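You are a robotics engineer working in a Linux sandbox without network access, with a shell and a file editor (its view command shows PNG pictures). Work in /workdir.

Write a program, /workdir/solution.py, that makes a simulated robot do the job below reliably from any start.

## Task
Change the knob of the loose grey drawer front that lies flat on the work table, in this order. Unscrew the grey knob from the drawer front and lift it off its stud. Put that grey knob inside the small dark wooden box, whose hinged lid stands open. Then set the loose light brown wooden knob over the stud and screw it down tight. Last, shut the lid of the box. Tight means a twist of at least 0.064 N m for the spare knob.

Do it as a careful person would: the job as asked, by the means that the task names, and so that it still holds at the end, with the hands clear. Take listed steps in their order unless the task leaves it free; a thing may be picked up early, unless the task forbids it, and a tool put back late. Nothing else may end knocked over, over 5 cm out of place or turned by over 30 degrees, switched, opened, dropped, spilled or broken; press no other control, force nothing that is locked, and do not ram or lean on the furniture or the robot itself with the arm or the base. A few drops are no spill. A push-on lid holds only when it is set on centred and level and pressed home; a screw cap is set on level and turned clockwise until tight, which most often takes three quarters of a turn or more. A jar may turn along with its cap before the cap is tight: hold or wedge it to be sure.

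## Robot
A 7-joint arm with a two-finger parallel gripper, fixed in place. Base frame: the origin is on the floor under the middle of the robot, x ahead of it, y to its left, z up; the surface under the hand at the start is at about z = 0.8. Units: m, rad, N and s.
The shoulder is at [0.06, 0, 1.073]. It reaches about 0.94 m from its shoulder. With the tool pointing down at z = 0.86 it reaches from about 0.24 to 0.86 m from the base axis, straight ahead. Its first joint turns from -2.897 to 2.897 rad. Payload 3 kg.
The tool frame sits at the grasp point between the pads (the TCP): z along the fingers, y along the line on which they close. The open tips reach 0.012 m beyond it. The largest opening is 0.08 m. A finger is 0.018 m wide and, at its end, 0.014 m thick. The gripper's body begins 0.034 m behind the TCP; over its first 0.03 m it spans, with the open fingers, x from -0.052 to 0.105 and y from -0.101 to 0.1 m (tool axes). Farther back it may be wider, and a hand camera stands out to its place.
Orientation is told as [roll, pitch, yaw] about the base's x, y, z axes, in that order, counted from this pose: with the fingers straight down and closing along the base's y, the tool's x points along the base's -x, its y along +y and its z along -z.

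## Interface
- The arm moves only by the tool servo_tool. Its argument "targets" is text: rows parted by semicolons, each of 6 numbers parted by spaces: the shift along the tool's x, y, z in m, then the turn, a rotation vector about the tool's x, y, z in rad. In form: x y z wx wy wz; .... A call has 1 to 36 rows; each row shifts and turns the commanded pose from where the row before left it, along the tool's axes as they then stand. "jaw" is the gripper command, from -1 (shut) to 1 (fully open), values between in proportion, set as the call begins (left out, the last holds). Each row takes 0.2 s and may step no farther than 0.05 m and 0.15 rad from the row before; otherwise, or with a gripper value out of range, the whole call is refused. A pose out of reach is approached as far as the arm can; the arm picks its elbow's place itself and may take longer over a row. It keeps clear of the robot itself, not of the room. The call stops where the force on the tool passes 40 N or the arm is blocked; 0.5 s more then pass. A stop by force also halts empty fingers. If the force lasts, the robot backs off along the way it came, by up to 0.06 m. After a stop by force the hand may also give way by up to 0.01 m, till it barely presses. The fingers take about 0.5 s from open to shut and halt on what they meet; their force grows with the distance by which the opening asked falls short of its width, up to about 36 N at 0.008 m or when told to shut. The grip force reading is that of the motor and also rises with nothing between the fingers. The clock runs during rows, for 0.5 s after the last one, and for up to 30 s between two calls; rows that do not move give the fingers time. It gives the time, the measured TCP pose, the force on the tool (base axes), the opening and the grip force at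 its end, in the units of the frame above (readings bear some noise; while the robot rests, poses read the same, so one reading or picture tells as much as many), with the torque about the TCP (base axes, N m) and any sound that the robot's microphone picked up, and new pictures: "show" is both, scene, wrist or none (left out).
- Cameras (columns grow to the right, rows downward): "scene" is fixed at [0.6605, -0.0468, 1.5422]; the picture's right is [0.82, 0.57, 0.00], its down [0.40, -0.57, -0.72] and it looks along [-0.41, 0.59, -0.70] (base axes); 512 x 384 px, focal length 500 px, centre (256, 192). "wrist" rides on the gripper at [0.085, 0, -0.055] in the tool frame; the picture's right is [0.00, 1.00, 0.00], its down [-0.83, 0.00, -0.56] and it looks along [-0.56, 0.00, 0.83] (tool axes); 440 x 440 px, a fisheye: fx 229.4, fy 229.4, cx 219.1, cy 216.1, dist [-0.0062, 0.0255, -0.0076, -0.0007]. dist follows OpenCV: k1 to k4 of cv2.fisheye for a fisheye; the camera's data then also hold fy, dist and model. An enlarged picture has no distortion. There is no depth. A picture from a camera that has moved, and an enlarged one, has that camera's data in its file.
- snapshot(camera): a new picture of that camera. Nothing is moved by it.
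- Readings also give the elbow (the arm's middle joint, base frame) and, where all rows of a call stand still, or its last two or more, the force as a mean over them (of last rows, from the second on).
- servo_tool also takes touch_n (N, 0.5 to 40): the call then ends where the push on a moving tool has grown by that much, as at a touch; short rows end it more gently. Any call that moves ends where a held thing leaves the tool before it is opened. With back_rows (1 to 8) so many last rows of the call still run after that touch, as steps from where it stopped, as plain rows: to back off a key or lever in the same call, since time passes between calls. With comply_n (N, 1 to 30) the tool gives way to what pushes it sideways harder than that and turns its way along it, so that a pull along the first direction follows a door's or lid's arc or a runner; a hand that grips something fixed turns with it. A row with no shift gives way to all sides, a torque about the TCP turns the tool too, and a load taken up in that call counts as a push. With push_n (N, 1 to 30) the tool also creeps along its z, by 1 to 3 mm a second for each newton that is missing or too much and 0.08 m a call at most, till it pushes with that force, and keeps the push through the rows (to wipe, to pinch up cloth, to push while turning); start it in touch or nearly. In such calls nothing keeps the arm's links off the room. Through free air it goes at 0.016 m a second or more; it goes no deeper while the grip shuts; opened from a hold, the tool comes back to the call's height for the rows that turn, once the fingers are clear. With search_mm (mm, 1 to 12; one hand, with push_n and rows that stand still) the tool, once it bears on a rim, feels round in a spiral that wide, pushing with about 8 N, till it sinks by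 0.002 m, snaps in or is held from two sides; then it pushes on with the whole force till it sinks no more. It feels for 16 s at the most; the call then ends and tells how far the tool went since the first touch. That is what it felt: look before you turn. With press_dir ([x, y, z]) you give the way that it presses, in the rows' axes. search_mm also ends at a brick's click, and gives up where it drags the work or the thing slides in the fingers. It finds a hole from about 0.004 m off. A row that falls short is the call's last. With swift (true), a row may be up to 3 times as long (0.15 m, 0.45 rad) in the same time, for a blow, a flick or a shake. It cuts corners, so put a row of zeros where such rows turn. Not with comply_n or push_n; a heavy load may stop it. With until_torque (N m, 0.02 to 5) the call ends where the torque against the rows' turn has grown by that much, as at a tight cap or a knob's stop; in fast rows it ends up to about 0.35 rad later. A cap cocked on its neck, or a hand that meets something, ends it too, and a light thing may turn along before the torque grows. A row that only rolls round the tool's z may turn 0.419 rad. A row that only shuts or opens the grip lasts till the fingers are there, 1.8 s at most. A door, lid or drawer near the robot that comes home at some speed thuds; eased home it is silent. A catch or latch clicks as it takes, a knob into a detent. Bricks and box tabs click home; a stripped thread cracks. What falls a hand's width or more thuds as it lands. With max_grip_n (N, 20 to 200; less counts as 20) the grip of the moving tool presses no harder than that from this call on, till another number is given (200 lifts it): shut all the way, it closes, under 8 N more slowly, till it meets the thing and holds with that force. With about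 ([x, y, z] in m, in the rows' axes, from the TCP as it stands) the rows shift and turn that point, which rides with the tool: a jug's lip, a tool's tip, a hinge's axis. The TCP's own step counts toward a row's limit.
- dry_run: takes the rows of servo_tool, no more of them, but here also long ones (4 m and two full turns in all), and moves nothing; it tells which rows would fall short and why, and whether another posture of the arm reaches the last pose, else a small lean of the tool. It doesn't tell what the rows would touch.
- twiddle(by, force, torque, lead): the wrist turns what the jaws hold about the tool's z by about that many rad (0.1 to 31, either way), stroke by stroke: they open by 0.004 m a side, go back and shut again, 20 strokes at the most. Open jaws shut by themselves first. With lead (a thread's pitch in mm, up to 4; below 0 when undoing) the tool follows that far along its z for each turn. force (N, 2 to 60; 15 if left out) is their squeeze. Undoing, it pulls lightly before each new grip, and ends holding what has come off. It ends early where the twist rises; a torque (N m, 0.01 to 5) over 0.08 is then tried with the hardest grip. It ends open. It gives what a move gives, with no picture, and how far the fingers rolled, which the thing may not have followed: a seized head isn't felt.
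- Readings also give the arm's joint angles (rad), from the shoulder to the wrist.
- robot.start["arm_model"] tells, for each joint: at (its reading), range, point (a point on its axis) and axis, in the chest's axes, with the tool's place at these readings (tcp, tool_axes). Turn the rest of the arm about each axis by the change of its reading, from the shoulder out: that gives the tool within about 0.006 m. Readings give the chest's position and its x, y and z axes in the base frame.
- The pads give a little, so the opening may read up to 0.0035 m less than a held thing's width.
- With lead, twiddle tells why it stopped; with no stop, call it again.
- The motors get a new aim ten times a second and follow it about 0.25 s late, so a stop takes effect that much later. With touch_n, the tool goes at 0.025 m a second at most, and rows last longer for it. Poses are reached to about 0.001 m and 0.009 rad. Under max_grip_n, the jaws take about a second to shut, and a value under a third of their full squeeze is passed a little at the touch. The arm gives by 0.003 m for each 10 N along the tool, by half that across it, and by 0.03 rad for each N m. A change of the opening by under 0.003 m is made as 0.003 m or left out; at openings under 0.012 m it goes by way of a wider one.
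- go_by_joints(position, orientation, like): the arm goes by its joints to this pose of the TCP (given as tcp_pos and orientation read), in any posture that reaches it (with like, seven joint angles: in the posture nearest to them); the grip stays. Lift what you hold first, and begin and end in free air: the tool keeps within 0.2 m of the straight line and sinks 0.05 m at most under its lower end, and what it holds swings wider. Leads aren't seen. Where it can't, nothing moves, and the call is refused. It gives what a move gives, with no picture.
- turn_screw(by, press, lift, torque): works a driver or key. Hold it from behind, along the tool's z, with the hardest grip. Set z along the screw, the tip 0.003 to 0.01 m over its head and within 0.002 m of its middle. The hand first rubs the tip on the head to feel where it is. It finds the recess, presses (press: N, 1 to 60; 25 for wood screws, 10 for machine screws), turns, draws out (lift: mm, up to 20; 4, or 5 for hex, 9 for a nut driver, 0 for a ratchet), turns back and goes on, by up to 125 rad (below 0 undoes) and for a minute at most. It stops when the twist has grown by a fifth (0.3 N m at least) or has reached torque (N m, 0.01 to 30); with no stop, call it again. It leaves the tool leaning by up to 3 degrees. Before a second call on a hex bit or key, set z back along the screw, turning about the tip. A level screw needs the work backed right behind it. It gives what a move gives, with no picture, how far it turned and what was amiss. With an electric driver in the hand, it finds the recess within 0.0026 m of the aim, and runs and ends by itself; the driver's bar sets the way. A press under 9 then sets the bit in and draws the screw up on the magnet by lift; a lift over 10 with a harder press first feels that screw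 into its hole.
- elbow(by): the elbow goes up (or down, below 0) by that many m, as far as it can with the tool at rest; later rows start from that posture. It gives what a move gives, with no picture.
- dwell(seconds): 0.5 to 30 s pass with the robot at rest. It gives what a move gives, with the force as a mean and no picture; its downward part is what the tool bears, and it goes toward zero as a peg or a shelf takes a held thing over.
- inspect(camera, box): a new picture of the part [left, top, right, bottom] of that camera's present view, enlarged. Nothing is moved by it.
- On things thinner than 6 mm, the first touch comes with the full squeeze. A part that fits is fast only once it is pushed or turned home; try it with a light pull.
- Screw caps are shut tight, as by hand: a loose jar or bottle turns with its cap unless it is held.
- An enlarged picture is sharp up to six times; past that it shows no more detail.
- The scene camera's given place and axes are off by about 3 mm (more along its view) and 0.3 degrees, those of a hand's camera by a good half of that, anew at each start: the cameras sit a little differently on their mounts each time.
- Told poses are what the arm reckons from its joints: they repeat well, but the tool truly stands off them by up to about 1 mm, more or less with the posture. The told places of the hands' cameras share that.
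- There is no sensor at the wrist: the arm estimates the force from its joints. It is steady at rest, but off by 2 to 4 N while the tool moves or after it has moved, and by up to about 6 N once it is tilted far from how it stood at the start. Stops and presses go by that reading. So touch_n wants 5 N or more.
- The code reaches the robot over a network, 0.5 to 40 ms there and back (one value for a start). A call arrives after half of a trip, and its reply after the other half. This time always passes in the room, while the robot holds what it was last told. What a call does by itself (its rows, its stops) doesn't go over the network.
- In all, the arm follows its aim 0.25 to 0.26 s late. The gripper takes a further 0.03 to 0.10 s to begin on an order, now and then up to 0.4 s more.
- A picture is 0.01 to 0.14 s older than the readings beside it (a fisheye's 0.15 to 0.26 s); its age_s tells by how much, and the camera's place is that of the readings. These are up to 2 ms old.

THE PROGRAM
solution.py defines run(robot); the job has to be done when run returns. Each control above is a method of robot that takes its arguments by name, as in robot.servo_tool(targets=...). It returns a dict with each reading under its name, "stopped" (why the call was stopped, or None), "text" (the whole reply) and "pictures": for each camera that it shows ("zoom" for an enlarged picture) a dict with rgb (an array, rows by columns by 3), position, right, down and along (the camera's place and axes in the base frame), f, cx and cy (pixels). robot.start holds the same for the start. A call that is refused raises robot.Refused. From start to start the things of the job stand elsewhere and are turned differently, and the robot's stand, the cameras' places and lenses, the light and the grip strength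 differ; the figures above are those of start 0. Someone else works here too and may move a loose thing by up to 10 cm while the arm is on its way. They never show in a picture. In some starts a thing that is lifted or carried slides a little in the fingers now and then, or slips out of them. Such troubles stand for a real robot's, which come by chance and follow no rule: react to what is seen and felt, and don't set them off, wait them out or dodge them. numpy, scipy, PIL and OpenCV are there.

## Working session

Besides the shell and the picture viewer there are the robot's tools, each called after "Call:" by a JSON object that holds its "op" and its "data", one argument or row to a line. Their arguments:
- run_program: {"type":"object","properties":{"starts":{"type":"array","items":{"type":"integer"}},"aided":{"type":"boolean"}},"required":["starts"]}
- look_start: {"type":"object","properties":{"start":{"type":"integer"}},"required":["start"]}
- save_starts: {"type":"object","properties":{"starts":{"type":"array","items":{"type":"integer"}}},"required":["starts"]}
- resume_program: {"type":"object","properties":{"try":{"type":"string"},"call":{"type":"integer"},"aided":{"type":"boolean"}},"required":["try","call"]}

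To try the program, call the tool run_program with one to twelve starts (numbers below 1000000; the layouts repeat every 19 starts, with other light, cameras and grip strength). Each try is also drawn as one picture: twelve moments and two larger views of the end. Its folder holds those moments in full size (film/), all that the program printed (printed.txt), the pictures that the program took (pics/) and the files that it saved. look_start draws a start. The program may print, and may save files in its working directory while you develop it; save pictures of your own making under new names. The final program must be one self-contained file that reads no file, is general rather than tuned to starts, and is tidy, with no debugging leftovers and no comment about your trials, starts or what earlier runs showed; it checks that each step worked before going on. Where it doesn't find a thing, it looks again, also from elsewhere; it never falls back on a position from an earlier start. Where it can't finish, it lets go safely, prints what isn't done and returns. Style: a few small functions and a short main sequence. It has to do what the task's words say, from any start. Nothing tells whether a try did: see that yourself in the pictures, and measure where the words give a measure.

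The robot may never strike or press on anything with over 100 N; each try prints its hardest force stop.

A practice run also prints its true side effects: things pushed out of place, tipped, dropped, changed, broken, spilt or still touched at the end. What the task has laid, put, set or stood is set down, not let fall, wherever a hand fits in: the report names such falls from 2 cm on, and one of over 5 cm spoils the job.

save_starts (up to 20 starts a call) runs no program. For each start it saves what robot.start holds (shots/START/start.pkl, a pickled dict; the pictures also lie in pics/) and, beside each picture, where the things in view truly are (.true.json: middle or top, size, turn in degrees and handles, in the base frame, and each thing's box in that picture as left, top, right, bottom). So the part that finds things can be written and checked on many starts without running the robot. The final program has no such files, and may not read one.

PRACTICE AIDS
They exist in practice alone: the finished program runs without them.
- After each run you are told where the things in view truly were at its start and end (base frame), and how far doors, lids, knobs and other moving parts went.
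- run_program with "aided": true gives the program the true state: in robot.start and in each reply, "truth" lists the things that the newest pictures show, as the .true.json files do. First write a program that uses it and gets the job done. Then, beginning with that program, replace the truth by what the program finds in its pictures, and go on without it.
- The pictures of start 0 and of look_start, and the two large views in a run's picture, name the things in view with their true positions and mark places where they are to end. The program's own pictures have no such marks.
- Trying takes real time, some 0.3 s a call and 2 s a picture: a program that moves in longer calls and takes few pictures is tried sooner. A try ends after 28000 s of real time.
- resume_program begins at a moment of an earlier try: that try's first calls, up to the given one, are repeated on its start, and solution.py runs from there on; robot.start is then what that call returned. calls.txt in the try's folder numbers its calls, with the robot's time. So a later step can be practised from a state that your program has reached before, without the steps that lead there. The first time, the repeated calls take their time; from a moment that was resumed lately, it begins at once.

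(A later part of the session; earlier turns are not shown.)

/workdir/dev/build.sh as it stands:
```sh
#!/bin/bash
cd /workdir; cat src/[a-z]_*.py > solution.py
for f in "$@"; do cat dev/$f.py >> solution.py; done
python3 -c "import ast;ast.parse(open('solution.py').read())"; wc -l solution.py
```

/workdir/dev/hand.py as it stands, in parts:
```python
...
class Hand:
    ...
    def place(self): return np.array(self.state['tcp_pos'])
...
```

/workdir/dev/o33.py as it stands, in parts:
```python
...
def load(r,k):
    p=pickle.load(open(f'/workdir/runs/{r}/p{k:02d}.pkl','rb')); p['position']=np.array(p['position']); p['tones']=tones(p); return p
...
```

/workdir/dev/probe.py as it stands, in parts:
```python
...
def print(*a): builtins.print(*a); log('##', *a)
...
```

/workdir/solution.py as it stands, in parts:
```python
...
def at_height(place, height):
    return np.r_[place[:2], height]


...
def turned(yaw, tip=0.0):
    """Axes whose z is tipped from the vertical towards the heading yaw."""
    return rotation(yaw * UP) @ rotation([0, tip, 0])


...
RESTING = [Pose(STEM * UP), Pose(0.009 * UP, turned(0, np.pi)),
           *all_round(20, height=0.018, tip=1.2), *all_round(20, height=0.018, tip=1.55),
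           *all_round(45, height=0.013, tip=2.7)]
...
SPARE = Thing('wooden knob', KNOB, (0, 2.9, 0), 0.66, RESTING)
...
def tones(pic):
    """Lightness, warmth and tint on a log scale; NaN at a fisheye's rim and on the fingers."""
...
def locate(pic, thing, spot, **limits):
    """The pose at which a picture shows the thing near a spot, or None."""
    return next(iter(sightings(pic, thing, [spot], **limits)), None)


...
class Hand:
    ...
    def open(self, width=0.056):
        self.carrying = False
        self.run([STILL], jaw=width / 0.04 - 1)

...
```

```bash
cd /workdir; cat src/b_see.py
```

```text
# Seeing

def camera_axes(pic):
    return np.array([pic['right'], pic['down'], pic['along']])


def project(pic, points):
    seen = (points - pic['position']) @ camera_axes(pic).T
    if pic.get('model') == 'fisheye':
        aside = norm(seen[..., :2], axis=-1) + 1e-12
        angle = np.arctan2(aside, seen[..., 2])
        scale = angle * np.polyval([*pic['dist'][::-1], 1], angle ** 2) / aside
    else:
        scale = 1 / np.maximum(seen[..., 2], 1e-6)
    focal = pic['f'], pic.get('fy', pic['f'])
    return seen[..., :2] * scale[..., None] * focal + (pic['cx'], pic['cy'])


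def rays(view, pixels):
    flat = (pixels - (view['cx'], view['cy'])) / view['f']
    return flat @ camera_axes(view)[:2] + view['along']


def sample(image, pixels):
    """The image at rows of pixels, NaN outside it."""
    return cv2.remap(image, pixels.astype(np.float32), None, cv2.INTER_LINEAR,
                     borderMode=cv2.BORDER_CONSTANT, borderValue=(np.nan,) * 4)


def blur(image, sigma):
    return cv2.GaussianBlur(image, (0, 0), sigma)


def tones(pic):
    """Lightness, warmth and tint on a log scale; NaN at a fisheye's rim and on the fingers."""
    mix = np.float32([[1 / 3, 1 / 3, 1 / 3], [1, 0, -1], [0.5, -1, 0.5]])
    image = np.log(pic['rgb'].astype(np.float32) + 8) @ mix.T
    if pic.get('model') == 'fisheye':
        down, right = (np.indices(image.shape[:2]).T - (pic['cy'], pic['cx'])).T / pic['f']
        image[(np.hypot(down, right) > 1.04) | (down > 0.24)] = np.nan
    return image


def newcomers(pic, before, spots):
    """The three spots at which a picture differs most from an earlier one from the same place."""
    warp = cv2.estimateAffine2D(project(before, spots), project(pic, spots))[0]
    earlier = cv2.warpAffine(before['tones'], warp, pic['tones'].shape[1::-1],
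                             borderValue=(np.nan,) * 3)
    change = blur(pic['tones'] - earlier, 1)
    change = norm((change - np.nanmedian(change, (0, 1))) * np.float32([0.5, 1.5, 1.5]), axis=2)
    change = blur(cv2.erode(np.nan_to_num(change), np.ones((5, 5))), 2.5)
    amounts = np.nan_to_num(sample(change, project(pic, spots + 0.018 * UP)[None])[0])
    for _ in range(3):
        spot = spots[amounts.argmax()]
        amounts[norm(spots - spot, axis=1) < 0.05] = -1
        yield spot


def fine_detail(pic):
    light = np.float32(pic['rgb'].mean(2) + 8)
    return np.log(blur(light, 1.5) / blur(light, 4)).clip(-0.01, 0.01)


def came_along(before, after, points):
    """Above zero if what was at the points has moved with the camera, below if it has stayed."""
    first, second = sample(fine_detail(before), project(before, points)[None]), fine_detail(after)
    came, stayed = (max(cv2.matchTemplate(first, np.nan_to_num(sample(second, pixels + shift)),
                                          cv2.TM_CCORR_NORMED).item()
                        for shift in lattice(range(-3, 4), range(-3, 4)))
                    for pixels in (project(before, points[None]), project(after, points[None])))
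    return came - stayed


def crop(pic, centre, radius, grain):
    """An undistorted view of all within radius of centre, with pixels no finer than grain."""
    along, distance = unit(centre - pic['position']), norm(centre - pic['position'])
    right = unit(np.cross(pic['down'], along))
    focal = min(distance / grain, 2 * pic['f'])
    half = int(focal * radius / distance)
    view = dict(position=pic['position'], right=right, down=np.cross(along, right), along=along,
                f=focal, cx=half, cy=half)
    pixels = project(pic, pic['position'] + rays(view, np.indices((2 * half + 1,) * 2).T))
    return dict(view, tones=sample(blur(pic['tones'], max(0.5, 0.5 * pic['f'] / focal)), pixels))


def extent(shape):
    """The middle of a shape and the radius that holds it."""
    points = np.vstack(shape)
    middle = (points.min(0) + points.max(0)) / 2
    return middle, norm(points - middle, axis=1).max()


def edge_field(image):
    """Edge directions as doubled angles, scaled by the squared slope."""
    dy, dx = np.nan_to_num(np.gradient(np.atleast_3d(blur(image, 0.7)), axis=(0, 1)))
    return np.dstack([(dx * dx - dy * dy).sum(2), (2 * dx * dy).sum(2)])


def evidence(view, colour):
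    """Per pixel, how well it has the colour and which way an edge runs through it."""
    field = edge_field(view['tones'])
    field /= norm(field, axis=2, keepdims=True) + 0.02 ** 2
    likeness = np.ma.masked_invalid(view['tones'] @ colour)
    likeness = (likeness - np.ma.median(likeness)).filled(0).clip(-0.4, 1)
    return np.dstack([likeness, field]).astype(np.float32)


def template(view, shape, pose):
    """Weights that score evidence as 1 where the shape stands at this pose and as 0 for none."""
    mask = np.zeros(view['tones'].shape[:2], np.uint8)
    for part in shape:
        corners = np.int32(16 * project(view, pose.apply(part)).clip(-1e4, 1e4))
        cv2.fillConvexPoly(mask, cv2.convexHull(corners), 1, shift=4)
    mask = np.float32(mask)
    band, field = cv2.dilate(mask, np.ones((9, 9))) - mask, edge_field(mask)
    return np.dstack([mask / (mask.sum() + 1) - band / (band.sum() + 1),
                      field / (norm(field, axis=2).sum() + 1e-3)]) / 2


def agreement(pic, thing, pose):
    middle, radius = extent(thing.shape)
    view = crop(pic, pose.apply(middle), 1.4 * radius, radius / 30)
    return float((evidence(view, thing.colour) * template(view, thing.shape, pose)).sum())


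def candidates(pic, thing, spot, reach):
    """The best matches of the thing's stances within reach of a spot, as (score, pose)."""
    middle, radius = extent(thing.shape)
    centre = spot + thing.stances[0].apply(middle * UP)
    if np.isnan(sample(pic['tones'], project(pic, centre[None, None]))).any():
        return []
    view = crop(pic, centre, 1.4 * radius + reach, radius / 30)
    seen, matches = evidence(view, thing.colour), []
    margin = int(view['cx'] * reach / (1.4 * radius + reach))
    for stance in thing.stances:
        pose = Pose(stance.place + spot, stance.axes)
        weights = template(view, thing.shape, pose)[margin:-margin, margin:-margin]
        _, score, _, corner = cv2.minMaxLoc(cv2.matchTemplate(seen, weights, cv2.TM_CCORR))
        start = pose.apply(middle)
        ray = rays(view, project(view, start) + corner - margin)
        end = view['position'] + ray * (start - view['position'])[2] / ray[2]
        matches.append((score, Pose(pose.place + end - start, pose.axes)))
    return best(matches, 3)


def best(matches, count):
    return sorted(matches, key=lambda match: -match[0])[:count]


def outline(view, shape, pose):
    """Points on the shape that form its outline in a view, and the outline's normals."""
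    hulls, points, normals = [], [], []
    for part in map(pose.apply, shape):
        pixels = project(view, part)
        ring = cv2.convexHull(pixels.astype(np.float32), returnPoints=False)[:, 0]
        ring = np.r_[ring, ring[0]]
        sides = np.diff(pixels[ring], axis=0)
        run = np.r_[0, norm(sides, axis=1).cumsum()]
        outward = sides[:, ::-1] * (1, -1) / np.diff(run)[:, None]
        hulls.append((outward, (outward * pixels[ring[1:]]).sum(1)))
        stops = np.arange(1, run[-1], 3)
        points.append(np.stack([np.interp(stops, run, axis) for axis in part[ring].T], 1))
        normals.append(outward[np.searchsorted(run, stops) - 1])
    points, normals = np.vstack(points), np.vstack(normals)
    covering = sum((project(view, points) @ n.T - offsets).max(1) < 0.5 for n, offsets in hulls)
    return points[covering == 1], normals[covering == 1]


def edge_votes(view, shape, pose, steps):
    """A function that rates mixes of the steps by how well they lay the outline on edges."""
    points, normals = outline(view, shape, pose)
    pixels = project(view, points)
    moved = [project(view, pose.nudged(step / 100).apply(pose.local(points))) for step in steps]
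    gain = 100 * ((np.array(moved) - pixels) * normals).sum(2)
    reach = int(np.abs(gain).sum(0).max()) + 4
    across = np.arange(-reach, reach + 0.1, 0.5)
    lines = sample(view['tones'], pixels[:, None] + across[:, None] * normals[:, None])
    slopes = np.nan_to_num(lines[:, 4:] - lines[:, :-4]) * np.float32([1, 2, 2])
    strength = norm(cv2.blur(slopes, (1, 3)), axis=2)
    strength /= cv2.dilate(strength, np.ones((1, 17))) + 0.08

    def rate(mixes):
        index = np.rint(2 * (mixes @ gain + reach) - 2).astype(int)
        return strength[np.arange(len(points)), index].mean(1)
    return rate


def refine(pic, shape, pose, steps):
    """Fit the outline to the picture's edges, moving the pose by up to each of the steps."""
    (middle, radius), rng = extent(shape), np.random.default_rng(0)
    view = crop(pic, pose.apply(middle), 1.2 * radius + np.abs(steps[:, :3]).max(), radius / 90)
    for scale in (1, 0.4, 0.15):
        rate = edge_votes(view, shape, pose, steps * scale)
        mixes = rng.uniform(-1, 1, (3000, len(steps)))
        for _ in range(6):
            mixes = mixes[np.argsort(-rate(mixes))[:30]]
            brood = mixes + mixes.std(0) * rng.normal(0, 0.5, (20, *mixes.shape))
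            mixes = np.vstack([mixes, *brood.clip(-1, 1)])
        pose = pose.nudged(scale * mixes[0] @ steps)
    return pose


def fit(pic, thing, poses, steps):
    """The poses at which the thing is seen once they have been refined, the best first."""
    poses = [refine(pic, thing.shape, pose, steps) for pose in poses]
    matches = best([(agreement(pic, thing, pose), pose) for pose in poses], len(poses))
    return [pose for score, pose in matches if score > thing.least]


def sightings(pic, thing, spots, reach=0.065, depth=0.0):
    """The poses at which a picture seems to show the thing near the spots, the best first."""
    rough = best([match for spot in spots for match in candidates(pic, thing, spot, reach)], 12)
    shift = 0.07 * extent(thing.shape)[1] + 0.0007
    steps = np.vstack([np.diag([shift, shift, 0, 0, 0, 0.12 * (len(thing.stances) > 1)]),
                       np.r_[depth * unit(spots[0] - pic['position']), 0, 0, 0]])
    return fit(pic, thing, [pose for _, pose in rough], steps[steps.any(1)])


def locate(pic, thing, spot, **limits):
    """The pose at which a picture shows the thing near a spot, or None."""
    return next(iter(sightings(pic, thing, [spot], **limits)), None)


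def ground(centre, radius, step=0.1):
    """Spots on the table around a place, within the arm's range."""
    ticks = np.arange(-(radius // step), radius // step + 1) * step
    spots = lattice(centre[0] + ticks, centre[1] + ticks, [TABLE])
    return spots[np.abs(norm((spots - SHOULDER)[:, :2], axis=1) - 0.58) < 0.38]


def bare(pic, centre):
    """1 where a picture shows dull ground like the table's, 0 on what is bright or colourful."""
    table = sample(pic['tones'], project(pic, ground(centre, 0.3, 0.01)[None]))[0]
    light, warmth, tint = (blur(pic['tones'], 0.7) - np.nanmedian(table, 0)).transpose(2, 0, 1)
    mask = np.float32((light < 0.6) & (np.abs(warmth + 0.07) < 0.38) & (np.abs(tint) < 0.17))
    mask = cv2.erode(cv2.dilate(mask, np.ones((3, 3))), np.ones((5, 5)))
    return np.where(np.isnan(light), light, mask)


def clutter(pics, centre):
    """Points above the table through which none of the pictures shows bare ground."""
    ticks = np.arange(-0.45, 0.45, 0.01)
    points = lattice(centre[0] + ticks, centre[1] + ticks, TABLE + np.arange(0.04, 0.3, 0.015))
    points = points.reshape(len(ticks), -1, 3)
    views = [sample(bare(pic, centre), project(pic, points)) for pic in pics]
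    taken = (np.nansum(views, 0) < 0.9) & (np.isfinite(views).sum(0) > 1)
    taken &= norm((points - SHOULDER)[..., :2], axis=2) > 0.5
    lumps = ndimage.label(taken.reshape(len(ticks), len(ticks), -1))[0].reshape(taken.shape)
    return points[taken & (np.bincount(lumps.ravel())[lumps] > 60)]
```

```bash
cd /workdir; python3 - <<'EOF'
import pickle,glob,numpy as np,re,sys
sys.path.insert(0,'/workdir')
import solution as S
out=[]
for r in sorted(glob.glob('runs/03[0-8]_start*')):
    try: L=open(r+'/log.txt').read()
    except: continue
    if '===== shut_lid' not in L: continue
    L=L[:L.index('===== shut_lid')]
    m=re.findall(r'pic p(\d+) zoom\n(?:   MOVED.*\n)*   see spare OK',L)
    if not m: continue
    p=pickle.load(open(f'{r}/p{m[-1]}.pkl','rb'))
    if 'spare knob' not in p['truth']: continue
    pic=dict(p,tones=S.tones(p)); 
    ax=S.Rotation.from_euler('xyz',p['ori']).as_matrix()@S.turned(0,np.pi)
    pic['position']=np.array(p['position'])-ax@p['bias']
    foot=S.at_height(p['known']['drawer front'][0],S.PANEL+.005)
    k=S.locate(pic,S.SPARE._replace(stances=S.RESTING[:1]),foot,reach=.016,depth=.013)
    g=(k.place[2]-S.PANEL-S.STEM)*1000
    out.append(g); print(r,round(g,2),p['truth']['spare knob']['centre'][2],np.round(p['bias']*1000,1))
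print(len(out),np.mean(out),np.std(out),np.sort(out)[-6:])
EOF
```

```text
runs/030_start200 0.24 0.845 [-0.1 -0.3 -0.4]
runs/030_start201 -0.5 0.845 [-0.6  0.7  1.5]
runs/030_start202 -0.18 0.845 [-0.7  1.1 -1.7]
runs/030_start203 -1.33 0.845 [ 0.9  1.9 -2.3]
runs/030_start204 -0.06 0.845 [-0.7 -0.2  0.8]
runs/030_start205 -0.63 0.845 [-0.5 -1.2  0.4]
runs/030_start206 -0.72 0.845 [-0.7  0.1 -2.1]
runs/030_start207 -0.15 0.845 [ 1.2  1.1 -1.3]
runs/030_start208 -0.47 0.845 [ 0.6 -1.1 -4.5]
runs/033_start203 -0.28 0.845 [ 0.7  1.7 -1.9]
runs/033_start209 -1.19 0.845 [ 3.6 -0.4 -2.1]
runs/033_start210 -0.62 0.845 [ 1.8 -1.3 -2.8]
runs/033_start211 -0.33 0.845 [-1.1  0.7 -0.3]
runs/033_start212 -0.05 0.845 [-0.6  0.7  0.3]
runs/033_start213 -0.91 0.845 [-0.4 -0.2 -0.6]
runs/033_start214 -1.02 0.845 [ 1.3 -0.9 -3. ]
runs/033_start215 -0.39 0.845 [ 0.9 -3.6 -2.1]
runs/033_start216 -0.85 0.845 [-1.4  0.4  1.8]
runs/033_start217 -0.81 0.845 [ 0.9 -0.8 -3.1]
runs/036_start304 1.79 0.847 [ 1.1  1.7 -3.7]
runs/036_start305 -0.77 0.845 [-0.3  1.1  1.1]
runs/036_start310 -1.42 0.845 [-1.3  0.3 -0.2]
runs/036_start311 -1.26 0.845 [ 1.5 -0.9 -2.8]
runs/036_start312 -0.47 0.845 [ 0.9 -0.4 -1.9]
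runs/036_start313 -0.55 0.845 [-1.2 -1.1  0.9]
runs/036_start314 0.01 0.845 [ 0.8 -0.4  0.9]
runs/036_start315 -0.45 0.845 [-1.1  1.1 -1.5]
runs/036_start316 -0.85 0.845 [ 2.1 -0.7 -3.9]
runs/036_start317 -0.65 0.845 [ 0.2 -1.2 -0.1]
runs/036_start318 0.11 0.845 [ 0.4 -1.3 -2.4]
runs/038_start400 -1.16 0.845 [ 1.9  1.2 -2.3]
runs/038_start401 -1.14 0.845 [ 0.7 -0.4 -2.8]
runs/038_start402 0.22 0.845 [-0.9 -0.2 -0.5]
runs/038_start403 -0.97 0.845 [ 3.4 -1.4 -3.4]
runs/038_start404 -0.34 0.845 [ 1.9 -1.7 -2.6]
runs/038_start405 -0.45 0.845 [ 2.2  0.5 -1.6]
runs/038_start406 -0.55 0.845 [ 1.2 -0.2  0.2]
runs/038_start407 -0.34 0.845 [ 0.3 -0.4 -0.3]
runs/038_start408 -0.31 0.845 [ 3.5  0.4 -4.2]
runs/038_start409 0.63 0.845 [1.1 0.4 0.5]
runs/038_start410 -0.55 0.845 [-0.7  0.4 -1.1]
runs/038_start411 0.6 0.845 [ 2.3 -0.3 -1.4]
42 -0.4550876227447939 0.5931944614232418 [0.10685605 0.21870773 0.2386019  0.60465077 0.63237028 1.78889742]
```

```bash
cd /workdir; dev/build.sh; grep -c "practice\|pickle\|open('" solution.py; cp solution.py old/solution_041.py
```

```text
1139 solution.py
0
```

Call:
{"op": "run_program", "data": {
  "starts": [500,501,502,503,504,505,506,507,508,509,510,511]
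}}

```text
start 500: the program ran to its end; ended at 943 s after 492 calls; force stops 0; side effects: none; picture: runs/041_start500/film.png
truly, at the start (base frame, m): spare drawer front middle [0.251, 0.654, 0.82], turned 135.0 degrees; wooden knob middle [0.251, 0.654, 0.845], turned 135.0 degrees; keepsake box middle [0.528, 0.564, 0.837], turned 101.0 degrees; keepsake box lid middle [0.463, 0.552, 0.925], turned to 100.0 degrees (shut 0.0, open 100.0)
truly, at the end (base frame, m): spare drawer front middle [0.255, 0.647, 0.82], turned 129.0 degrees; wooden knob middle [0.542, 0.567, 0.825], turned -142.0 degrees; keepsake box middle [0.529, 0.565, 0.837], turned 101.0 degrees; keepsake box lid middle [0.529, 0.565, 0.882], turned to -0.0 degrees (shut 0.0, open 100.0); linen spray bottle trigger middle [0.495, 0.777, 0.98], turned to -0.0 degrees (shut 0.0, open 20.0); spare knob middle [0.255, 0.647, 0.845], turned 71.0 degrees; linen spray bottle middle [0.516, 0.799, 0.912], turned 45.0 degrees; wood chip middle [0.611, 0.435, 0.802], turned 150.0 degrees; surface cleaner bottle trigger middle [0.589, 0.844, 1.025], turned to -0.0 degrees (shut 0.0, open 20.0); paint brush middle [0.661, 0.633, 0.808], turned 133.0 degrees; sanding block middle [0.693, 0.424, 0.815], turned 140.0 degrees; wood chip middle [0.518, 0.303, 0.802], turned 62.0 degrees; rinsing jar middle [0.711, 0.76, 0.867], turned 45.0 degrees; surface cleaner bottle middle [0.615, 0.87, 0.935], turned 45.0 degrees; cleaning sponge middle [0.29, 0.841, 0.816]; desk fan vanes middle [0.406, 0.964, 1.065], turned to 0.0 degrees (shut 0.0, open 180.0)
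truly, parts that move: keepsake box lid turns from 0 (shut) to 100 (open) degrees: 100 at the start, -0 to 100 on the way, -0 at the end; linen spray bottle trigger turns from 0 (shut) to 20 (open) degrees: -0 at the start, -0 to -0 on the way, -0 at the end; desk fan vanes turns from 0 (shut) to 180 (open) degrees: 0 at the start, 0 to 0 on the way, 0 at the end; surface cleaner bottle trigger turns from 0 (shut) to 20 (open) degrees: -0 at the start, -0 to -0 on the way, -0 at the end; desk fan speed dial turns from 0 (shut) to 120 (open) degrees: 0 at the start, 0 to 0 on the way, 0 at the end
screw_on: the wooden knob has to be stood up first

start 501: the program ran to its end; ended at 1048 s after 611 calls; force stops 0; side effects: none; picture: runs/041_start501/film.png
truly, at the start (base frame, m): spare drawer front middle [0.59, 0.285, 0.82], turned 90.0 degrees; wooden knob middle [0.59, 0.285, 0.845], turned 90.0 degrees; keepsake box middle [0.558, -0.059, 0.837], turned -100.0 degrees; keepsake box lid middle [0.623, -0.07, 0.925], turned to 100.0 degrees (shut 0.0, open 100.0); wood chip middle [0.53, -0.152, 0.802], turned 17.0 degrees
truly, at the end (base frame, m): spare drawer front middle [0.583, 0.282, 0.82], turned 25.0 degrees; wooden knob middle [0.545, -0.054, 0.825], turned 16.0 degrees; keepsake box middle [0.557, -0.057, 0.837], turned -101.0 degrees; keepsake box lid middle [0.556, -0.056, 0.882], turned to -0.0 degrees (shut 0.0, open 100.0); wood chip middle [0.69, -0.125, 0.802], turned 105.0 degrees; wood chip middle [0.53, -0.152, 0.802], turned 17.0 degrees; sanding block middle [0.74, -0.19, 0.815], turned 95.0 degrees; pine offcut middle [0.585, -0.3, 0.809], turned 90.0 degrees; sander switch middle [0.734, -0.348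, 0.879], slid to 0.0 (shut 0.0, open 0.014); paint brush middle [0.865, -0.02, 0.808], turned 88.0 degrees; linen spray bottle trigger middle [0.849, 0.2, 0.98], turned to -0.0 degrees (shut 0.0, open 20.0); palm sander middle [0.793, -0.355, 0.865], turned -90.0 degrees; lid middle [0.99, -0.1, 0.899], turned -90.0 degrees; wood chip middle [0.675, -0.385, 0.802], turned 43.0 degrees; spare knob middle [0.583, 0.282, 0.845], turned 29.0 degrees; linen spray bottle middle [0.88, 0.2, 0.912], turned 0.0 degrees
truly, parts that move: keepsake box lid turns from 0 (shut) to 100 (open) degrees: 100 at the start, -0 to 100 on the way, -0 at the end; desk fan vanes turns from 0 (shut) to 180 (open) degrees: 0 at the start, 0 to 0 on the way, 0 at the end; linen spray bottle trigger turns from 0 (shut) to 20 (open) degrees: -0 at the start, -0 to -0 on the way, -0 at the end; sander switch slides from 0 (shut) to 14 (open) mm: 0 at the start, 0 to 0 on the way, 0 at the end; surface cleaner bottle trigger turns from 0 (shut) to 20 (open) degrees: -0 at the start, -0 to -0 on the way, -0 at the end; desk fan speed dial turns from 0 (shut) to 120 (open) degrees: 0 at the start, 0 to 0 on the way, 0 at the end
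unscrew: the knob has slid in the fingers

start 502: the program ran to its end; ended at 991 s after 498 calls; force stops 0; side effects: none; picture: runs/041_start502/film.png
truly, at the start (base frame, m): spare drawer front middle [0.251, 0.654, 0.82], turned 135.0 degrees; wooden knob middle [0.251, 0.654, 0.845], turned 135.0 degrees; keepsake box middle [0.395, 0.379, 0.837], turned -155.0 degrees; keepsake box lid middle [0.423, 0.319, 0.925], turned to 100.0 degrees (shut 0.0, open 100.0)
truly, at the end (base frame, m): spare drawer front middle [0.248, 0.658, 0.82], turned 132.0 degrees; wooden knob middle [0.389, 0.395, 0.825], turned -33.0 degrees; keepsake box middle [0.394, 0.381, 0.837], turned -154.0 degrees; keepsake box lid middle [0.394, 0.381, 0.882], turned to -0.0 degrees (shut 0.0, open 100.0); wood chip middle [0.518, 0.303, 0.802], turned 62.0 degrees; wood chip middle [0.611, 0.435, 0.802], turned 150.0 degrees; pine offcut middle [0.661, 0.237, 0.809], turned 135.0 degrees; sanding block middle [0.693, 0.424, 0.815], turned 140.0 degrees; sander switch middle [0.8, 0.308, 0.879], slid to 0.0 (shut 0.0, open 0.014)
truly, parts that move: keepsake box lid turns from 0 (shut) to 100 (open) degrees: 100 at the start, -0 to 100 on the way, -0 at the end; linen spray bottle trigger turns from 0 (shut) to 20 (open) degrees: -0 at the start, -0 to -0 on the way, -0 at the end; desk fan vanes turns from 0 (shut) to 180 (open) degrees: 0 at the start, 0 to 0 on the way, 0 at the end; sander switch slides from 0 (shut) to 14 (open) mm: 0 at the start, 0 to 0 on the way, 0 at the end; surface cleaner bottle trigger turns from 0 (shut) to 20 (open) degrees: -0 at the start, -0 to -0 on the way, -0 at the end; desk fan speed dial turns from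 0 (shut) to 120 (open) degrees: 0 at the start, 0 to 0 on the way, 0 at the end

start 503: the program ran to its end; ended at 972 s after 560 calls; force stops 0; side effects: none; picture: runs/041_start503/film.png
truly, at the start (base frame, m): spare drawer front middle [0.322, 0.654, 0.82], turned 135.0 degrees; wooden knob middle [0.322, 0.654, 0.845], turned 135.0 degrees; keepsake box middle [0.468, 0.434, 0.837], turned -75.0 degrees; keepsake box lid middle [0.532, 0.451, 0.925], turned to 100.0 degrees (shut 0.0, open 100.0)
truly, at the end (base frame, m): spare drawer front middle [0.322, 0.65, 0.82], turned 131.0 degrees; wooden knob middle [0.454, 0.427, 0.825], turned 51.0 degrees; keepsake box middle [0.465, 0.432, 0.837], turned -75.0 degrees; keepsake box lid middle [0.465, 0.432, 0.882], turned to -0.0 degrees (shut 0.0, open 100.0); wood chip middle [0.589, 0.303, 0.802], turned 62.0 degrees; sanding block middle [0.764, 0.424, 0.815], turned 140.0 degrees; linen spray bottle trigger middle [0.565, 0.777, 0.98], turned to -0.0 degrees (shut 0.0, open 20.0); spare knob middle [0.322, 0.65, 0.845], turned 94.0 degrees; paint brush middle [0.732, 0.633, 0.808], turned 133.0 degrees; pine offcut middle [0.732, 0.237, 0.809], turned 135.0 degrees; linen spray bottle middle [0.587, 0.799, 0.912], turned 45.0 degrees; sander switch middle [0.871, 0.308, 0.879], slid to 0.0 (shut 0.0, open 0.014); surface cleaner bottle trigger middle [0.66, 0.844, 1.025], turned to -0.0 degrees (shut 0.0, open 20.0); outer table drawer middle [0.518, 0.249, 0.685], slid to 0.0 (shut 0.0, open 0.32); lid middle [0.877, 0.664, 0.899], turned -45.0 degrees; palm sander middle [0.918, 0.345, 0.865], turned -45.0 degrees
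truly, parts that move: keepsake box lid turns from 0 (shut) to 100 (open) degrees: 100 at the start, -0 to 100 on the way, -0 at the end; linen spray bottle trigger turns from 0 (shut) to 20 (open) degrees: -0 at the start, -0 to -0 on the way, -0 at the end; surface cleaner bottle trigger turns from 0 (shut) to 20 (open) degrees: -0 at the start, -0 to -0 on the way, -0 at the end; desk fan vanes turns from 0 (shut) to 180 (open) degrees: 0 at the start, 0 to 0 on the way, 0 at the end; desk fan speed dial turns from 0 (shut) to 120 (open) degrees: 0 at the start, 0 to 0 on the way, 0 at the end; outer table drawer slides from 0 (shut) to 320 (open) mm: 0 at the start, 0 to 0 on the way, 0 at the end; sander switch slides from 0 (shut) to 14 (open) mm: 0 at the start, 0 to 0 on the way, 0 at the end

start 504: the program ran to its end; ended at 1154 s after 562 calls; force stops 0; side effects: knob tipped; picture: runs/041_start504/film.png
truly, at the start (base frame, m): spare drawer front middle [0.286, 0.619, 0.82], turned 135.0 degrees; wooden knob middle [0.286, 0.619, 0.845], turned 135.0 degrees; keepsake box middle [0.389, 0.375, 0.837], turned 122.0 degrees; keepsake box lid middle [0.333, 0.339, 0.925], turned to 100.0 degrees (shut 0.0, open 100.0)
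truly, at the end (base frame, m): spare drawer front middle [0.283, 0.624, 0.82], turned 137.0 degrees; wooden knob middle [0.412, 0.371, 0.826], turned -34.0 degrees; keepsake box middle [0.389, 0.375, 0.837], turned 122.0 degrees; keepsake box lid middle [0.333, 0.339, 0.925], turned to 100.0 degrees (shut 0.0, open 100.0); spare knob middle [0.341, 0.575, 0.842], turned -75.0 degrees; cleaning sponge middle [0.325, 0.806, 0.816]; linen spray bottle trigger middle [0.53, 0.742, 0.98], turned to -0.0 degrees (shut 0.0, open 20.0); linen spray bottle middle [0.552, 0.764, 0.912], turned 45.0 degrees; desk fan middle [0.47, 0.958, 0.999], turned -45.0 degrees; paint brush middle [0.697, 0.598, 0.808], turned 133.0 degrees; wood chip middle [0.647, 0.4, 0.802], turned 150.0 degrees; pressing mat middle [0.074, 0.937, 0.806], turned 45.0 degrees; linen dresser mat middle [0.074, 0.939, 0.813], its own corners [[0.079, 0.704, 0.815], [0.292, 0.91, 0.813], [0.072, 1.152, 0.815], [-0.141, 0.947, 0.813]], 100% lying open; wood chip middle [0.553, 0.268, 0.802], turned 62.0 degrees
truly, parts that move: keepsake box lid turns from 0 (shut) to 100 (open) degrees: 100 at the start, 100 to 100 on the way, 100 at the end; linen spray bottle trigger turns from 0 (shut) to 20 (open) degrees: -0 at the start, -0 to -0 on the way, -0 at the end; desk fan vanes turns from 0 (shut) to 180 (open) degrees: 0 at the start, 0 to 0 on the way, 0 at the end; surface cleaner bottle trigger turns from 0 (shut) to 20 (open) degrees: -0 at the start, -0 to -0 on the way, -0 at the end; desk fan speed dial turns from 0 (shut) to 120 (open) degrees: 0 at the start, 0 to 0 on the way, 0 at the end; sander switch slides from 0 (shut) to 14 (open) mm: 0 at the start, 0 to 0 on the way, 0 at the end
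stow: stopped in row 12: the held thing left the tool; the commanded pose is now the measured one
stow: stopped in row 18: the held thing left the tool; the commanded pose is now the measured one
screw_on: stopped in row 6: the held thing left the tool; the commanded pose is now the measured one
screw_on: the wooden knob has to be stood up first
screw_on: the wooden knob has to be stood up first
screw_on: the wooden knob has to be stood up first
screw_on: the wooden knob has to be stood up first
screw_on: stopped in row 11: the held thing left the tool; the commanded pose is now the measured one
screw_on: the wooden knob has to be stood up first
screw_on: the wooden knob has to be stood up first
screw_on: the wooden knob has to be stood up first
screw_on: the wooden knob has to be stood up first
screw_on: the wooden knob has to be stood up first
screw_on: the wooden knob has to be stood up first
Not done: screw_on, shut_lid

start 505: the program ran to its end; ended at 1154 s after 682 calls; force stops 0; side effects: none; picture: runs/041_start505/film.png
truly, at the start (base frame, m): spare drawer front middle [0.286, 0.548, 0.82], turned 135.0 degrees; wooden knob middle [0.286, 0.548, 0.845], turned 135.0 degrees; keepsake box middle [0.54, 0.412, 0.837], turned -152.0 degrees; keepsake box lid middle [0.571, 0.354, 0.925], turned to 100.0 degrees (shut 0.0, open 100.0); pine offcut middle [0.697, 0.131, 0.809], turned 135.0 degrees; sander switch middle [0.835, 0.202, 0.879], slid to 0.0 (shut 0.0, open 0.014)
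truly, at the end (base frame, m): spare drawer front middle [0.281, 0.544, 0.82], turned 131.0 degrees; wooden knob middle [0.529, 0.423, 0.825], turned -24.0 degrees; keepsake box middle [0.537, 0.412, 0.837], turned -151.0 degrees; keepsake box lid middle [0.537, 0.413, 0.882], turned to -0.0 degrees (shut 0.0, open 100.0); wood chip middle [0.647, 0.329, 0.802], turned 150.0 degrees; sanding block middle [0.728, 0.318, 0.815], turned 140.0 degrees; wood chip middle [0.553, 0.197, 0.802], turned 62.0 degrees; paint brush middle [0.697, 0.527, 0.808], turned 133.0 degrees; linen spray bottle trigger middle [0.53, 0.671, 0.98], turned to -0.0 degrees (shut 0.0, open 20.0); sander switch middle [0.835, 0.202, 0.879], slid to 0.0 (shut 0.0, open 0.014); pine offcut middle [0.697, 0.131, 0.809], turned 135.0 degrees; lid middle [0.842, 0.558, 0.899], turned -45.0 degrees; palm sander middle [0.882, 0.238, 0.865], turned -45.0 degrees; linen spray bottle middle [0.552, 0.693, 0.912], turned 45.0 degrees; surface cleaner bottle trigger middle [0.625, 0.738, 1.025], turned to -0.0 degrees (shut 0.0, open 20.0); paint jar middle [0.842, 0.558, 0.851], turned -45.0 degrees
truly, parts that move: keepsake box lid turns from 0 (shut) to 100 (open) degrees: 100 at the start, -0 to 100 on the way, -0 at the end; sander switch slides from 0 (shut) to 14 (open) mm: 0 at the start, 0 to 0 on the way, 0 at the end; desk fan vanes turns from 0 (shut) to 180 (open) degrees: 0 at the start, 0 to 0 on the way, 0 at the end; linen spray bottle trigger turns from 0 (shut) to 20 (open) degrees: -0 at the start, -0 to -0 on the way, -0 at the end; surface cleaner bottle trigger turns from 0 (shut) to 20 (open) degrees: -0 at the start, -0 to -0 on the way, -0 at the end; desk fan speed dial turns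 from 0 (shut) to 120 (open) degrees: 0 at the start, 0 to 0 on the way, 0 at the end

start 506: the program ran to its end; ended at 1008 s after 570 calls; force stops 0; side effects: none; picture: runs/041_start506/film.png
truly, at the start (base frame, m): spare drawer front middle [0.322, 0.654, 0.82], turned 135.0 degrees; wooden knob middle [0.322, 0.654, 0.845], turned 135.0 degrees; keepsake box middle [0.482, 0.349, 0.837], turned 103.0 degrees; keepsake box lid middle [0.418, 0.334, 0.925], turned to 100.0 degrees (shut 0.0, open 100.0)
truly, at the end (base frame, m): spare drawer front middle [0.325, 0.655, 0.82], turned 132.0 degrees; wooden knob middle [0.499, 0.355, 0.825], turned -131.0 degrees; keepsake box middle [0.485, 0.352, 0.837], turned 104.0 degrees; keepsake box lid middle [0.485, 0.352, 0.882], turned to -0.0 degrees (shut 0.0, open 100.0); wood chip middle [0.589, 0.303, 0.802], turned 62.0 degrees; wood chip middle [0.682, 0.435, 0.802], turned 150.0 degrees; spare knob middle [0.325, 0.655, 0.845], turned 110.0 degrees; pine offcut middle [0.732, 0.237, 0.809], turned 135.0 degrees; sanding block middle [0.764, 0.424, 0.815], turned 140.0 degrees
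truly, parts that move: keepsake box lid turns from 0 (shut) to 100 (open) degrees: 100 at the start, -0 to 100 on the way, -0 at the end; linen spray bottle trigger turns from 0 (shut) to 20 (open) degrees: -0 at the start, -0 to -0 on the way, -0 at the end; sander switch slides from 0 (shut) to 14 (open) mm: 0 at the start, 0 to 0 on the way, 0 at the end; surface cleaner bottle trigger turns from 0 (shut) to 20 (open) degrees: -0 at the start, -0 to -0 on the way, -0 at the end; desk fan vanes turns from 0 (shut) to 180 (open) degrees: 0 at the start, 0 to 0 on the way, 0 at the end; desk fan speed dial turns from 0 (shut) to 120 (open) degrees: 0 at the start, 0 to 0 on the way, 0 at the end

start 507: the program ran to its end; ended at 1020 s after 583 calls; force stops 0; side effects: none; picture: runs/041_start507/film.png
truly, at the start (base frame, m): spare drawer front middle [0.287, 0.619, 0.82], turned 135.0 degrees; wooden knob middle [0.287, 0.619, 0.845], turned 135.0 degrees; keepsake box middle [0.514, 0.469, 0.837], turned 67.0 degrees; keepsake box lid middle [0.453, 0.495, 0.925], turned to 100.0 degrees (shut 0.0, open 100.0); spare knob middle [0.474, 0.658, 0.817], turned 45.0 degrees
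truly, at the end (base frame, m): spare drawer front middle [0.288, 0.623, 0.82], turned 132.0 degrees; wooden knob middle [0.528, 0.465, 0.825], turned -168.0 degrees; keepsake box middle [0.516, 0.469, 0.837], turned 66.0 degrees; keepsake box lid middle [0.517, 0.468, 0.882], turned to -0.0 degrees (shut 0.0, open 100.0); linen spray bottle trigger middle [0.53, 0.742, 0.98], turned to -0.0 degrees (shut 0.0, open 20.0); spare knob middle [0.288, 0.623, 0.845], turned 74.0 degrees; wood chip middle [0.647, 0.4, 0.802], turned 150.0 degrees; linen spray bottle middle [0.552, 0.764, 0.912], turned 45.0 degrees; wood chip middle [0.553, 0.268, 0.802], turned 62.0 degrees; paint brush middle [0.697, 0.597, 0.808], turned 133.0 degrees; surface cleaner bottle trigger middle [0.625, 0.808, 1.025], turned to -0.0 degrees (shut 0.0, open 20.0); sanding block middle [0.728, 0.389, 0.815], turned 140.0 degrees; cleaning sponge middle [0.325, 0.806, 0.816]; rinsing jar middle [0.746, 0.725, 0.867], turned 45.0 degrees; surface cleaner bottle middle [0.651, 0.834, 0.935], turned 45.0 degrees; desk fan vanes middle [0.441, 0.929, 1.065], turned to 0.0 degrees (shut 0.0, open 180.0)
truly, parts that move: keepsake box lid turns from 0 (shut) to 100 (open) degrees: 100 at the start, 0 to 100 on the way, -0 at the end; linen spray bottle trigger turns from 0 (shut) to 20 (open) degrees: -0 at the start, -0 to -0 on the way, -0 at the end; desk fan vanes turns from 0 (shut) to 180 (open) degrees: 0 at the start, 0 to 0 on the way, 0 at the end; surface cleaner bottle trigger turns from 0 (shut) to 20 (open) degrees: -0 at the start, -0 to -0 on the way, -0 at the end; sander switch slides from 0 (shut) to 14 (open) mm: 0 at the start, 0 to 0 on the way, 0 at the end; desk fan speed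 dial turns from 0 (shut) to 120 (open) degrees: 0 at the start, 0 to 0 on the way, 0 at the end
screw_on: the wooden knob has to be stood up first

start 508: the program ran to its end; ended at 1152 s after 713 calls; force stops 0; side effects: none; picture: runs/041_start508/film.png
truly, at the start (base frame, m): spare drawer front middle [0.287, 0.619, 0.82], turned 135.0 degrees; wooden knob middle [0.287, 0.619, 0.845], turned 135.0 degrees; keepsake box middle [0.51, 0.462, 0.837], turned -25.0 degrees; keepsake box lid middle [0.538, 0.522, 0.925], turned to 100.0 degrees (shut 0.0, open 100.0); linen spray bottle trigger middle [0.53, 0.742, 0.98], turned to -0.0 degrees (shut 0.0, open 20.0); spare knob middle [0.474, 0.658, 0.817], turned 45.0 degrees
truly, at the end (base frame, m): spare drawer front middle [0.28, 0.618, 0.82], turned 131.0 degrees; wooden knob middle [0.502, 0.448, 0.825], turned 102.0 degrees; keepsake box middle [0.509, 0.461, 0.837], turned -24.0 degrees; keepsake box lid middle [0.509, 0.46, 0.882], turned to -0.0 degrees (shut 0.0, open 100.0); linen spray bottle trigger middle [0.53, 0.742, 0.98], turned to -0.0 degrees (shut 0.0, open 20.0); linen spray bottle middle [0.552, 0.764, 0.912], turned 45.0 degrees; paint brush middle [0.697, 0.597, 0.808], turned 133.0 degrees; wood chip middle [0.647, 0.4, 0.802], turned 150.0 degrees; surface cleaner bottle trigger middle [0.625, 0.808, 1.025], turned to -0.0 degrees (shut 0.0, open 20.0); sanding block middle [0.728, 0.389, 0.815], turned 140.0 degrees; spare knob middle [0.28, 0.618, 0.845], turned 120.0 degrees; rinsing jar middle [0.746, 0.725, 0.867], turned 45.0 degrees; lid middle [0.842, 0.629, 0.899], turned -45.0 degrees; wood chip middle [0.553, 0.268, 0.802], turned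 62.0 degrees; surface cleaner bottle middle [0.651, 0.834, 0.935], turned 45.0 degrees; paint jar middle [0.842, 0.629, 0.851], turned -45.0 degrees
truly, parts that move: keepsake box lid turns from 0 (shut) to 100 (open) degrees: 100 at the start, -0 to 100 on the way, -0 at the end; linen spray bottle trigger turns from 0 (shut) to 20 (open) degrees: -0 at the start, -0 to -0 on the way, -0 at the end; desk fan vanes turns from 0 (shut) to 180 (open) degrees: 0 at the start, 0 to 0 on the way, 0 at the end; surface cleaner bottle trigger turns from 0 (shut) to 20 (open) degrees: -0 at the start, -0 to -0 on the way, -0 at the end; sander switch slides from 0 (shut) to 14 (open) mm: 0 at the start, 0 to 0 on the way, 0 at the end; desk fan speed dial turns from 0 (shut) to 120 (open) degrees: 0 at the start, 0 to 0 on the way, 0 at the end

start 509: the program ran to its end; ended at 970 s after 538 calls; force stops 0; side effects: none; picture: runs/041_start509/film.png
truly, at the start (base frame, m): spare drawer front middle [0.251, 0.583, 0.82], turned 135.0 degrees; wooden knob middle [0.251, 0.583, 0.845], turned 135.0 degrees; keepsake box middle [0.475, 0.475, 0.837], turned -119.0 degrees; keepsake box lid middle [0.533, 0.443, 0.925], turned to 100.0 degrees (shut 0.0, open 100.0)
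truly, at the end (base frame, m): spare drawer front middle [0.247, 0.584, 0.82], turned 129.0 degrees; wooden knob middle [0.459, 0.482, 0.825], turned 4.0 degrees; keepsake box middle [0.472, 0.475, 0.837], turned -118.0 degrees; keepsake box lid middle [0.471, 0.475, 0.882], turned to -0.0 degrees (shut 0.0, open 100.0); wood chip middle [0.611, 0.364, 0.802], turned 150.0 degrees; linen spray bottle trigger middle [0.495, 0.707, 0.98], turned to -0.0 degrees (shut 0.0, open 20.0); sanding block middle [0.693, 0.353, 0.815], turned 140.0 degrees; paint brush middle [0.661, 0.562, 0.808], turned 133.0 degrees; wood chip middle [0.518, 0.232, 0.802], turned 62.0 degrees; linen spray bottle middle [0.516, 0.728, 0.912], turned 45.0 degrees; surface cleaner bottle trigger middle [0.589, 0.773, 1.025], turned to -0.0 degrees (shut 0.0, open 20.0); lid middle [0.806, 0.594, 0.899], turned -45.0 degrees; rinsing jar middle [0.711, 0.689, 0.867], turned 45.0 degrees; paint jar middle [0.806, 0.594, 0.851], turned -45.0 degrees; sander switch middle [0.8, 0.237, 0.879], slid to 0.0 (shut 0.0, open 0.014); pine offcut middle [0.661, 0.166, 0.809], turned 135.0 degrees
truly, parts that move: keepsake box lid turns from 0 (shut) to 100 (open) degrees: 100 at the start, -0 to 100 on the way, -0 at the end; desk fan vanes turns from 0 (shut) to 180 (open) degrees: 0 at the start, 0 to 0 on the way, 0 at the end; linen spray bottle trigger turns from 0 (shut) to 20 (open) degrees: -0 at the start, -0 to -0 on the way, -0 at the end; surface cleaner bottle trigger turns from 0 (shut) to 20 (open) degrees: -0 at the start, -0 to -0 on the way, -0 at the end; desk fan speed dial turns from 0 (shut) to 120 (open) degrees: 0 at the start, 0 to 0 on the way, 0 at the end; sander switch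 slides from 0 (shut) to 14 (open) mm: 0 at the start, 0 to 0 on the way, 0 at the end
screw_on: the wooden knob has to be stood up first

start 510: the program ran to its end; ended at 911 s after 556 calls; force stops 0; side effects: none; picture: runs/041_start510/film.png
truly, at the start (base frame, m): spare drawer front middle [0.287, 0.619, 0.82], turned 135.0 degrees; wooden knob middle [0.287, 0.619, 0.845], turned 135.0 degrees; keepsake box middle [0.503, 0.363, 0.837], turned -120.0 degrees; keepsake box lid middle [0.56, 0.329, 0.925], turned to 100.0 degrees (shut 0.0, open 100.0)
truly, at the end (base frame, m): spare drawer front middle [0.286, 0.617, 0.82], turned 135.0 degrees; wooden knob middle [0.408, 0.461, 0.817], turned 88.0 degrees; keepsake box middle [0.503, 0.363, 0.837], turned -120.0 degrees; keepsake box lid middle [0.56, 0.329, 0.925], turned to 100.0 degrees (shut 0.0, open 100.0); paint brush middle [0.683, 0.619, 0.808], turned 140.0 degrees; spare knob middle [0.474, 0.658, 0.817], turned 45.0 degrees; linen spray bottle middle [0.552, 0.764, 0.912], turned 45.0 degrees; linen spray bottle trigger middle [0.53, 0.742, 0.98], turned to -0.0 degrees (shut 0.0, open 20.0); rinsing jar middle [0.746, 0.725, 0.867], turned 45.0 degrees; wood chip middle [0.647, 0.4, 0.802], turned 150.0 degrees; lid middle [0.842, 0.629, 0.899], turned -45.0 degrees; surface cleaner bottle middle [0.651, 0.834, 0.935], turned 45.0 degrees; surface cleaner bottle trigger middle [0.625, 0.808, 1.025], turned to -0.0 degrees (shut 0.0, open 20.0); paint jar middle [0.842, 0.629, 0.851], turned -45.0 degrees; sanding block middle [0.728, 0.389, 0.815], turned 140.0 degrees; stirring stick middle [0.909, 0.47, 0.802], turned 138.0 degrees
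truly, parts that move: keepsake box lid turns from 0 (shut) to 100 (open) degrees: 100 at the start, 100 to 100 on the way, 100 at the end; linen spray bottle trigger turns from 0 (shut) to 20 (open) degrees: -0 at the start, -0 to -0 on the way, -0 at the end; desk fan vanes turns from 0 (shut) to 180 (open) degrees: 0 at the start, 0 to 0 on the way, 0 at the end; surface cleaner bottle trigger turns from 0 (shut) to 20 (open) degrees: -0 at the start, -0 to -0 on the way, -0 at the end; sander switch slides from 0 (shut) to 14 (open) mm: 0 at the start, 0 to 0 on the way, 0 at the end; desk fan speed dial turns from 0 (shut) to 120 (open) degrees: 0 at the start, 0 to 0 on the way, 0 at the end
stow: stopped in row 29: the held thing left the tool; the commanded pose is now the measured one
stow: the hand met something
stow: the hand met something
stow: the grey knob is not to be seen
stow: the hand met something
stow: the hand met something
stow: the hand met something
stow: the fingers missed their hold
stow: the grey knob is not to be seen
stow: the hand met something
stow: the hand met something
stow: the hand met something
Not done: stow, calibrate, screw_on, shut_lid

start 511: the program ran to its end; ended at 930 s after 510 calls; force stops 0; side effects: none; picture: runs/041_start511/film.png
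truly, at the start (base frame, m): spare drawer front middle [0.287, 0.619, 0.82], turned 135.0 degrees; wooden knob middle [0.287, 0.619, 0.845], turned 135.0 degrees; keepsake box middle [0.498, 0.368, 0.837], turned 127.0 degrees; keepsake box lid middle [0.445, 0.328, 0.925], turned to 100.0 degrees (shut 0.0, open 100.0); wood chip middle [0.553, 0.268, 0.802], turned 62.0 degrees
truly, at the end (base frame, m): spare drawer front middle [0.288, 0.624, 0.82], turned 131.0 degrees; wooden knob middle [0.511, 0.378, 0.825], turned -107.0 degrees; keepsake box middle [0.499, 0.369, 0.837], turned 127.0 degrees; keepsake box lid middle [0.5, 0.37, 0.882], turned to -0.0 degrees (shut 0.0, open 100.0); wood chip middle [0.553, 0.268, 0.802], turned 62.0 degrees; wood chip middle [0.647, 0.4, 0.802], turned 150.0 degrees; pine offcut middle [0.697, 0.201, 0.809], turned 135.0 degrees; sanding block middle [0.728, 0.389, 0.815], turned 140.0 degrees; spare knob middle [0.288, 0.624, 0.845], turned 88.0 degrees; linen spray bottle trigger middle [0.53, 0.742, 0.98], turned to -0.0 degrees (shut 0.0, open 20.0); paint brush middle [0.697, 0.597, 0.808], turned 133.0 degrees
truly, parts that move: keepsake box lid turns from 0 (shut) to 100 (open) degrees: 100 at the start, -0 to 100 on the way, -0 at the end; linen spray bottle trigger turns from 0 (shut) to 20 (open) degrees: -0 at the start, -0 to -0 on the way, -0 at the end; sander switch slides from 0 (shut) to 14 (open) mm: 0 at the start, 0 to 0 on the way, 0 at the end; surface cleaner bottle trigger turns from 0 (shut) to 20 (open) degrees: -0 at the start, -0 to -0 on the way, -0 at the end; desk fan vanes turns from 0 (shut) to 180 (open) degrees: 0 at the start, 0 to 0 on the way, 0 at the end; desk fan speed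 dial turns from 0 (shut) to 120 (open) degrees: 0 at the start, 0 to 0 on the way, 0 at the end
```

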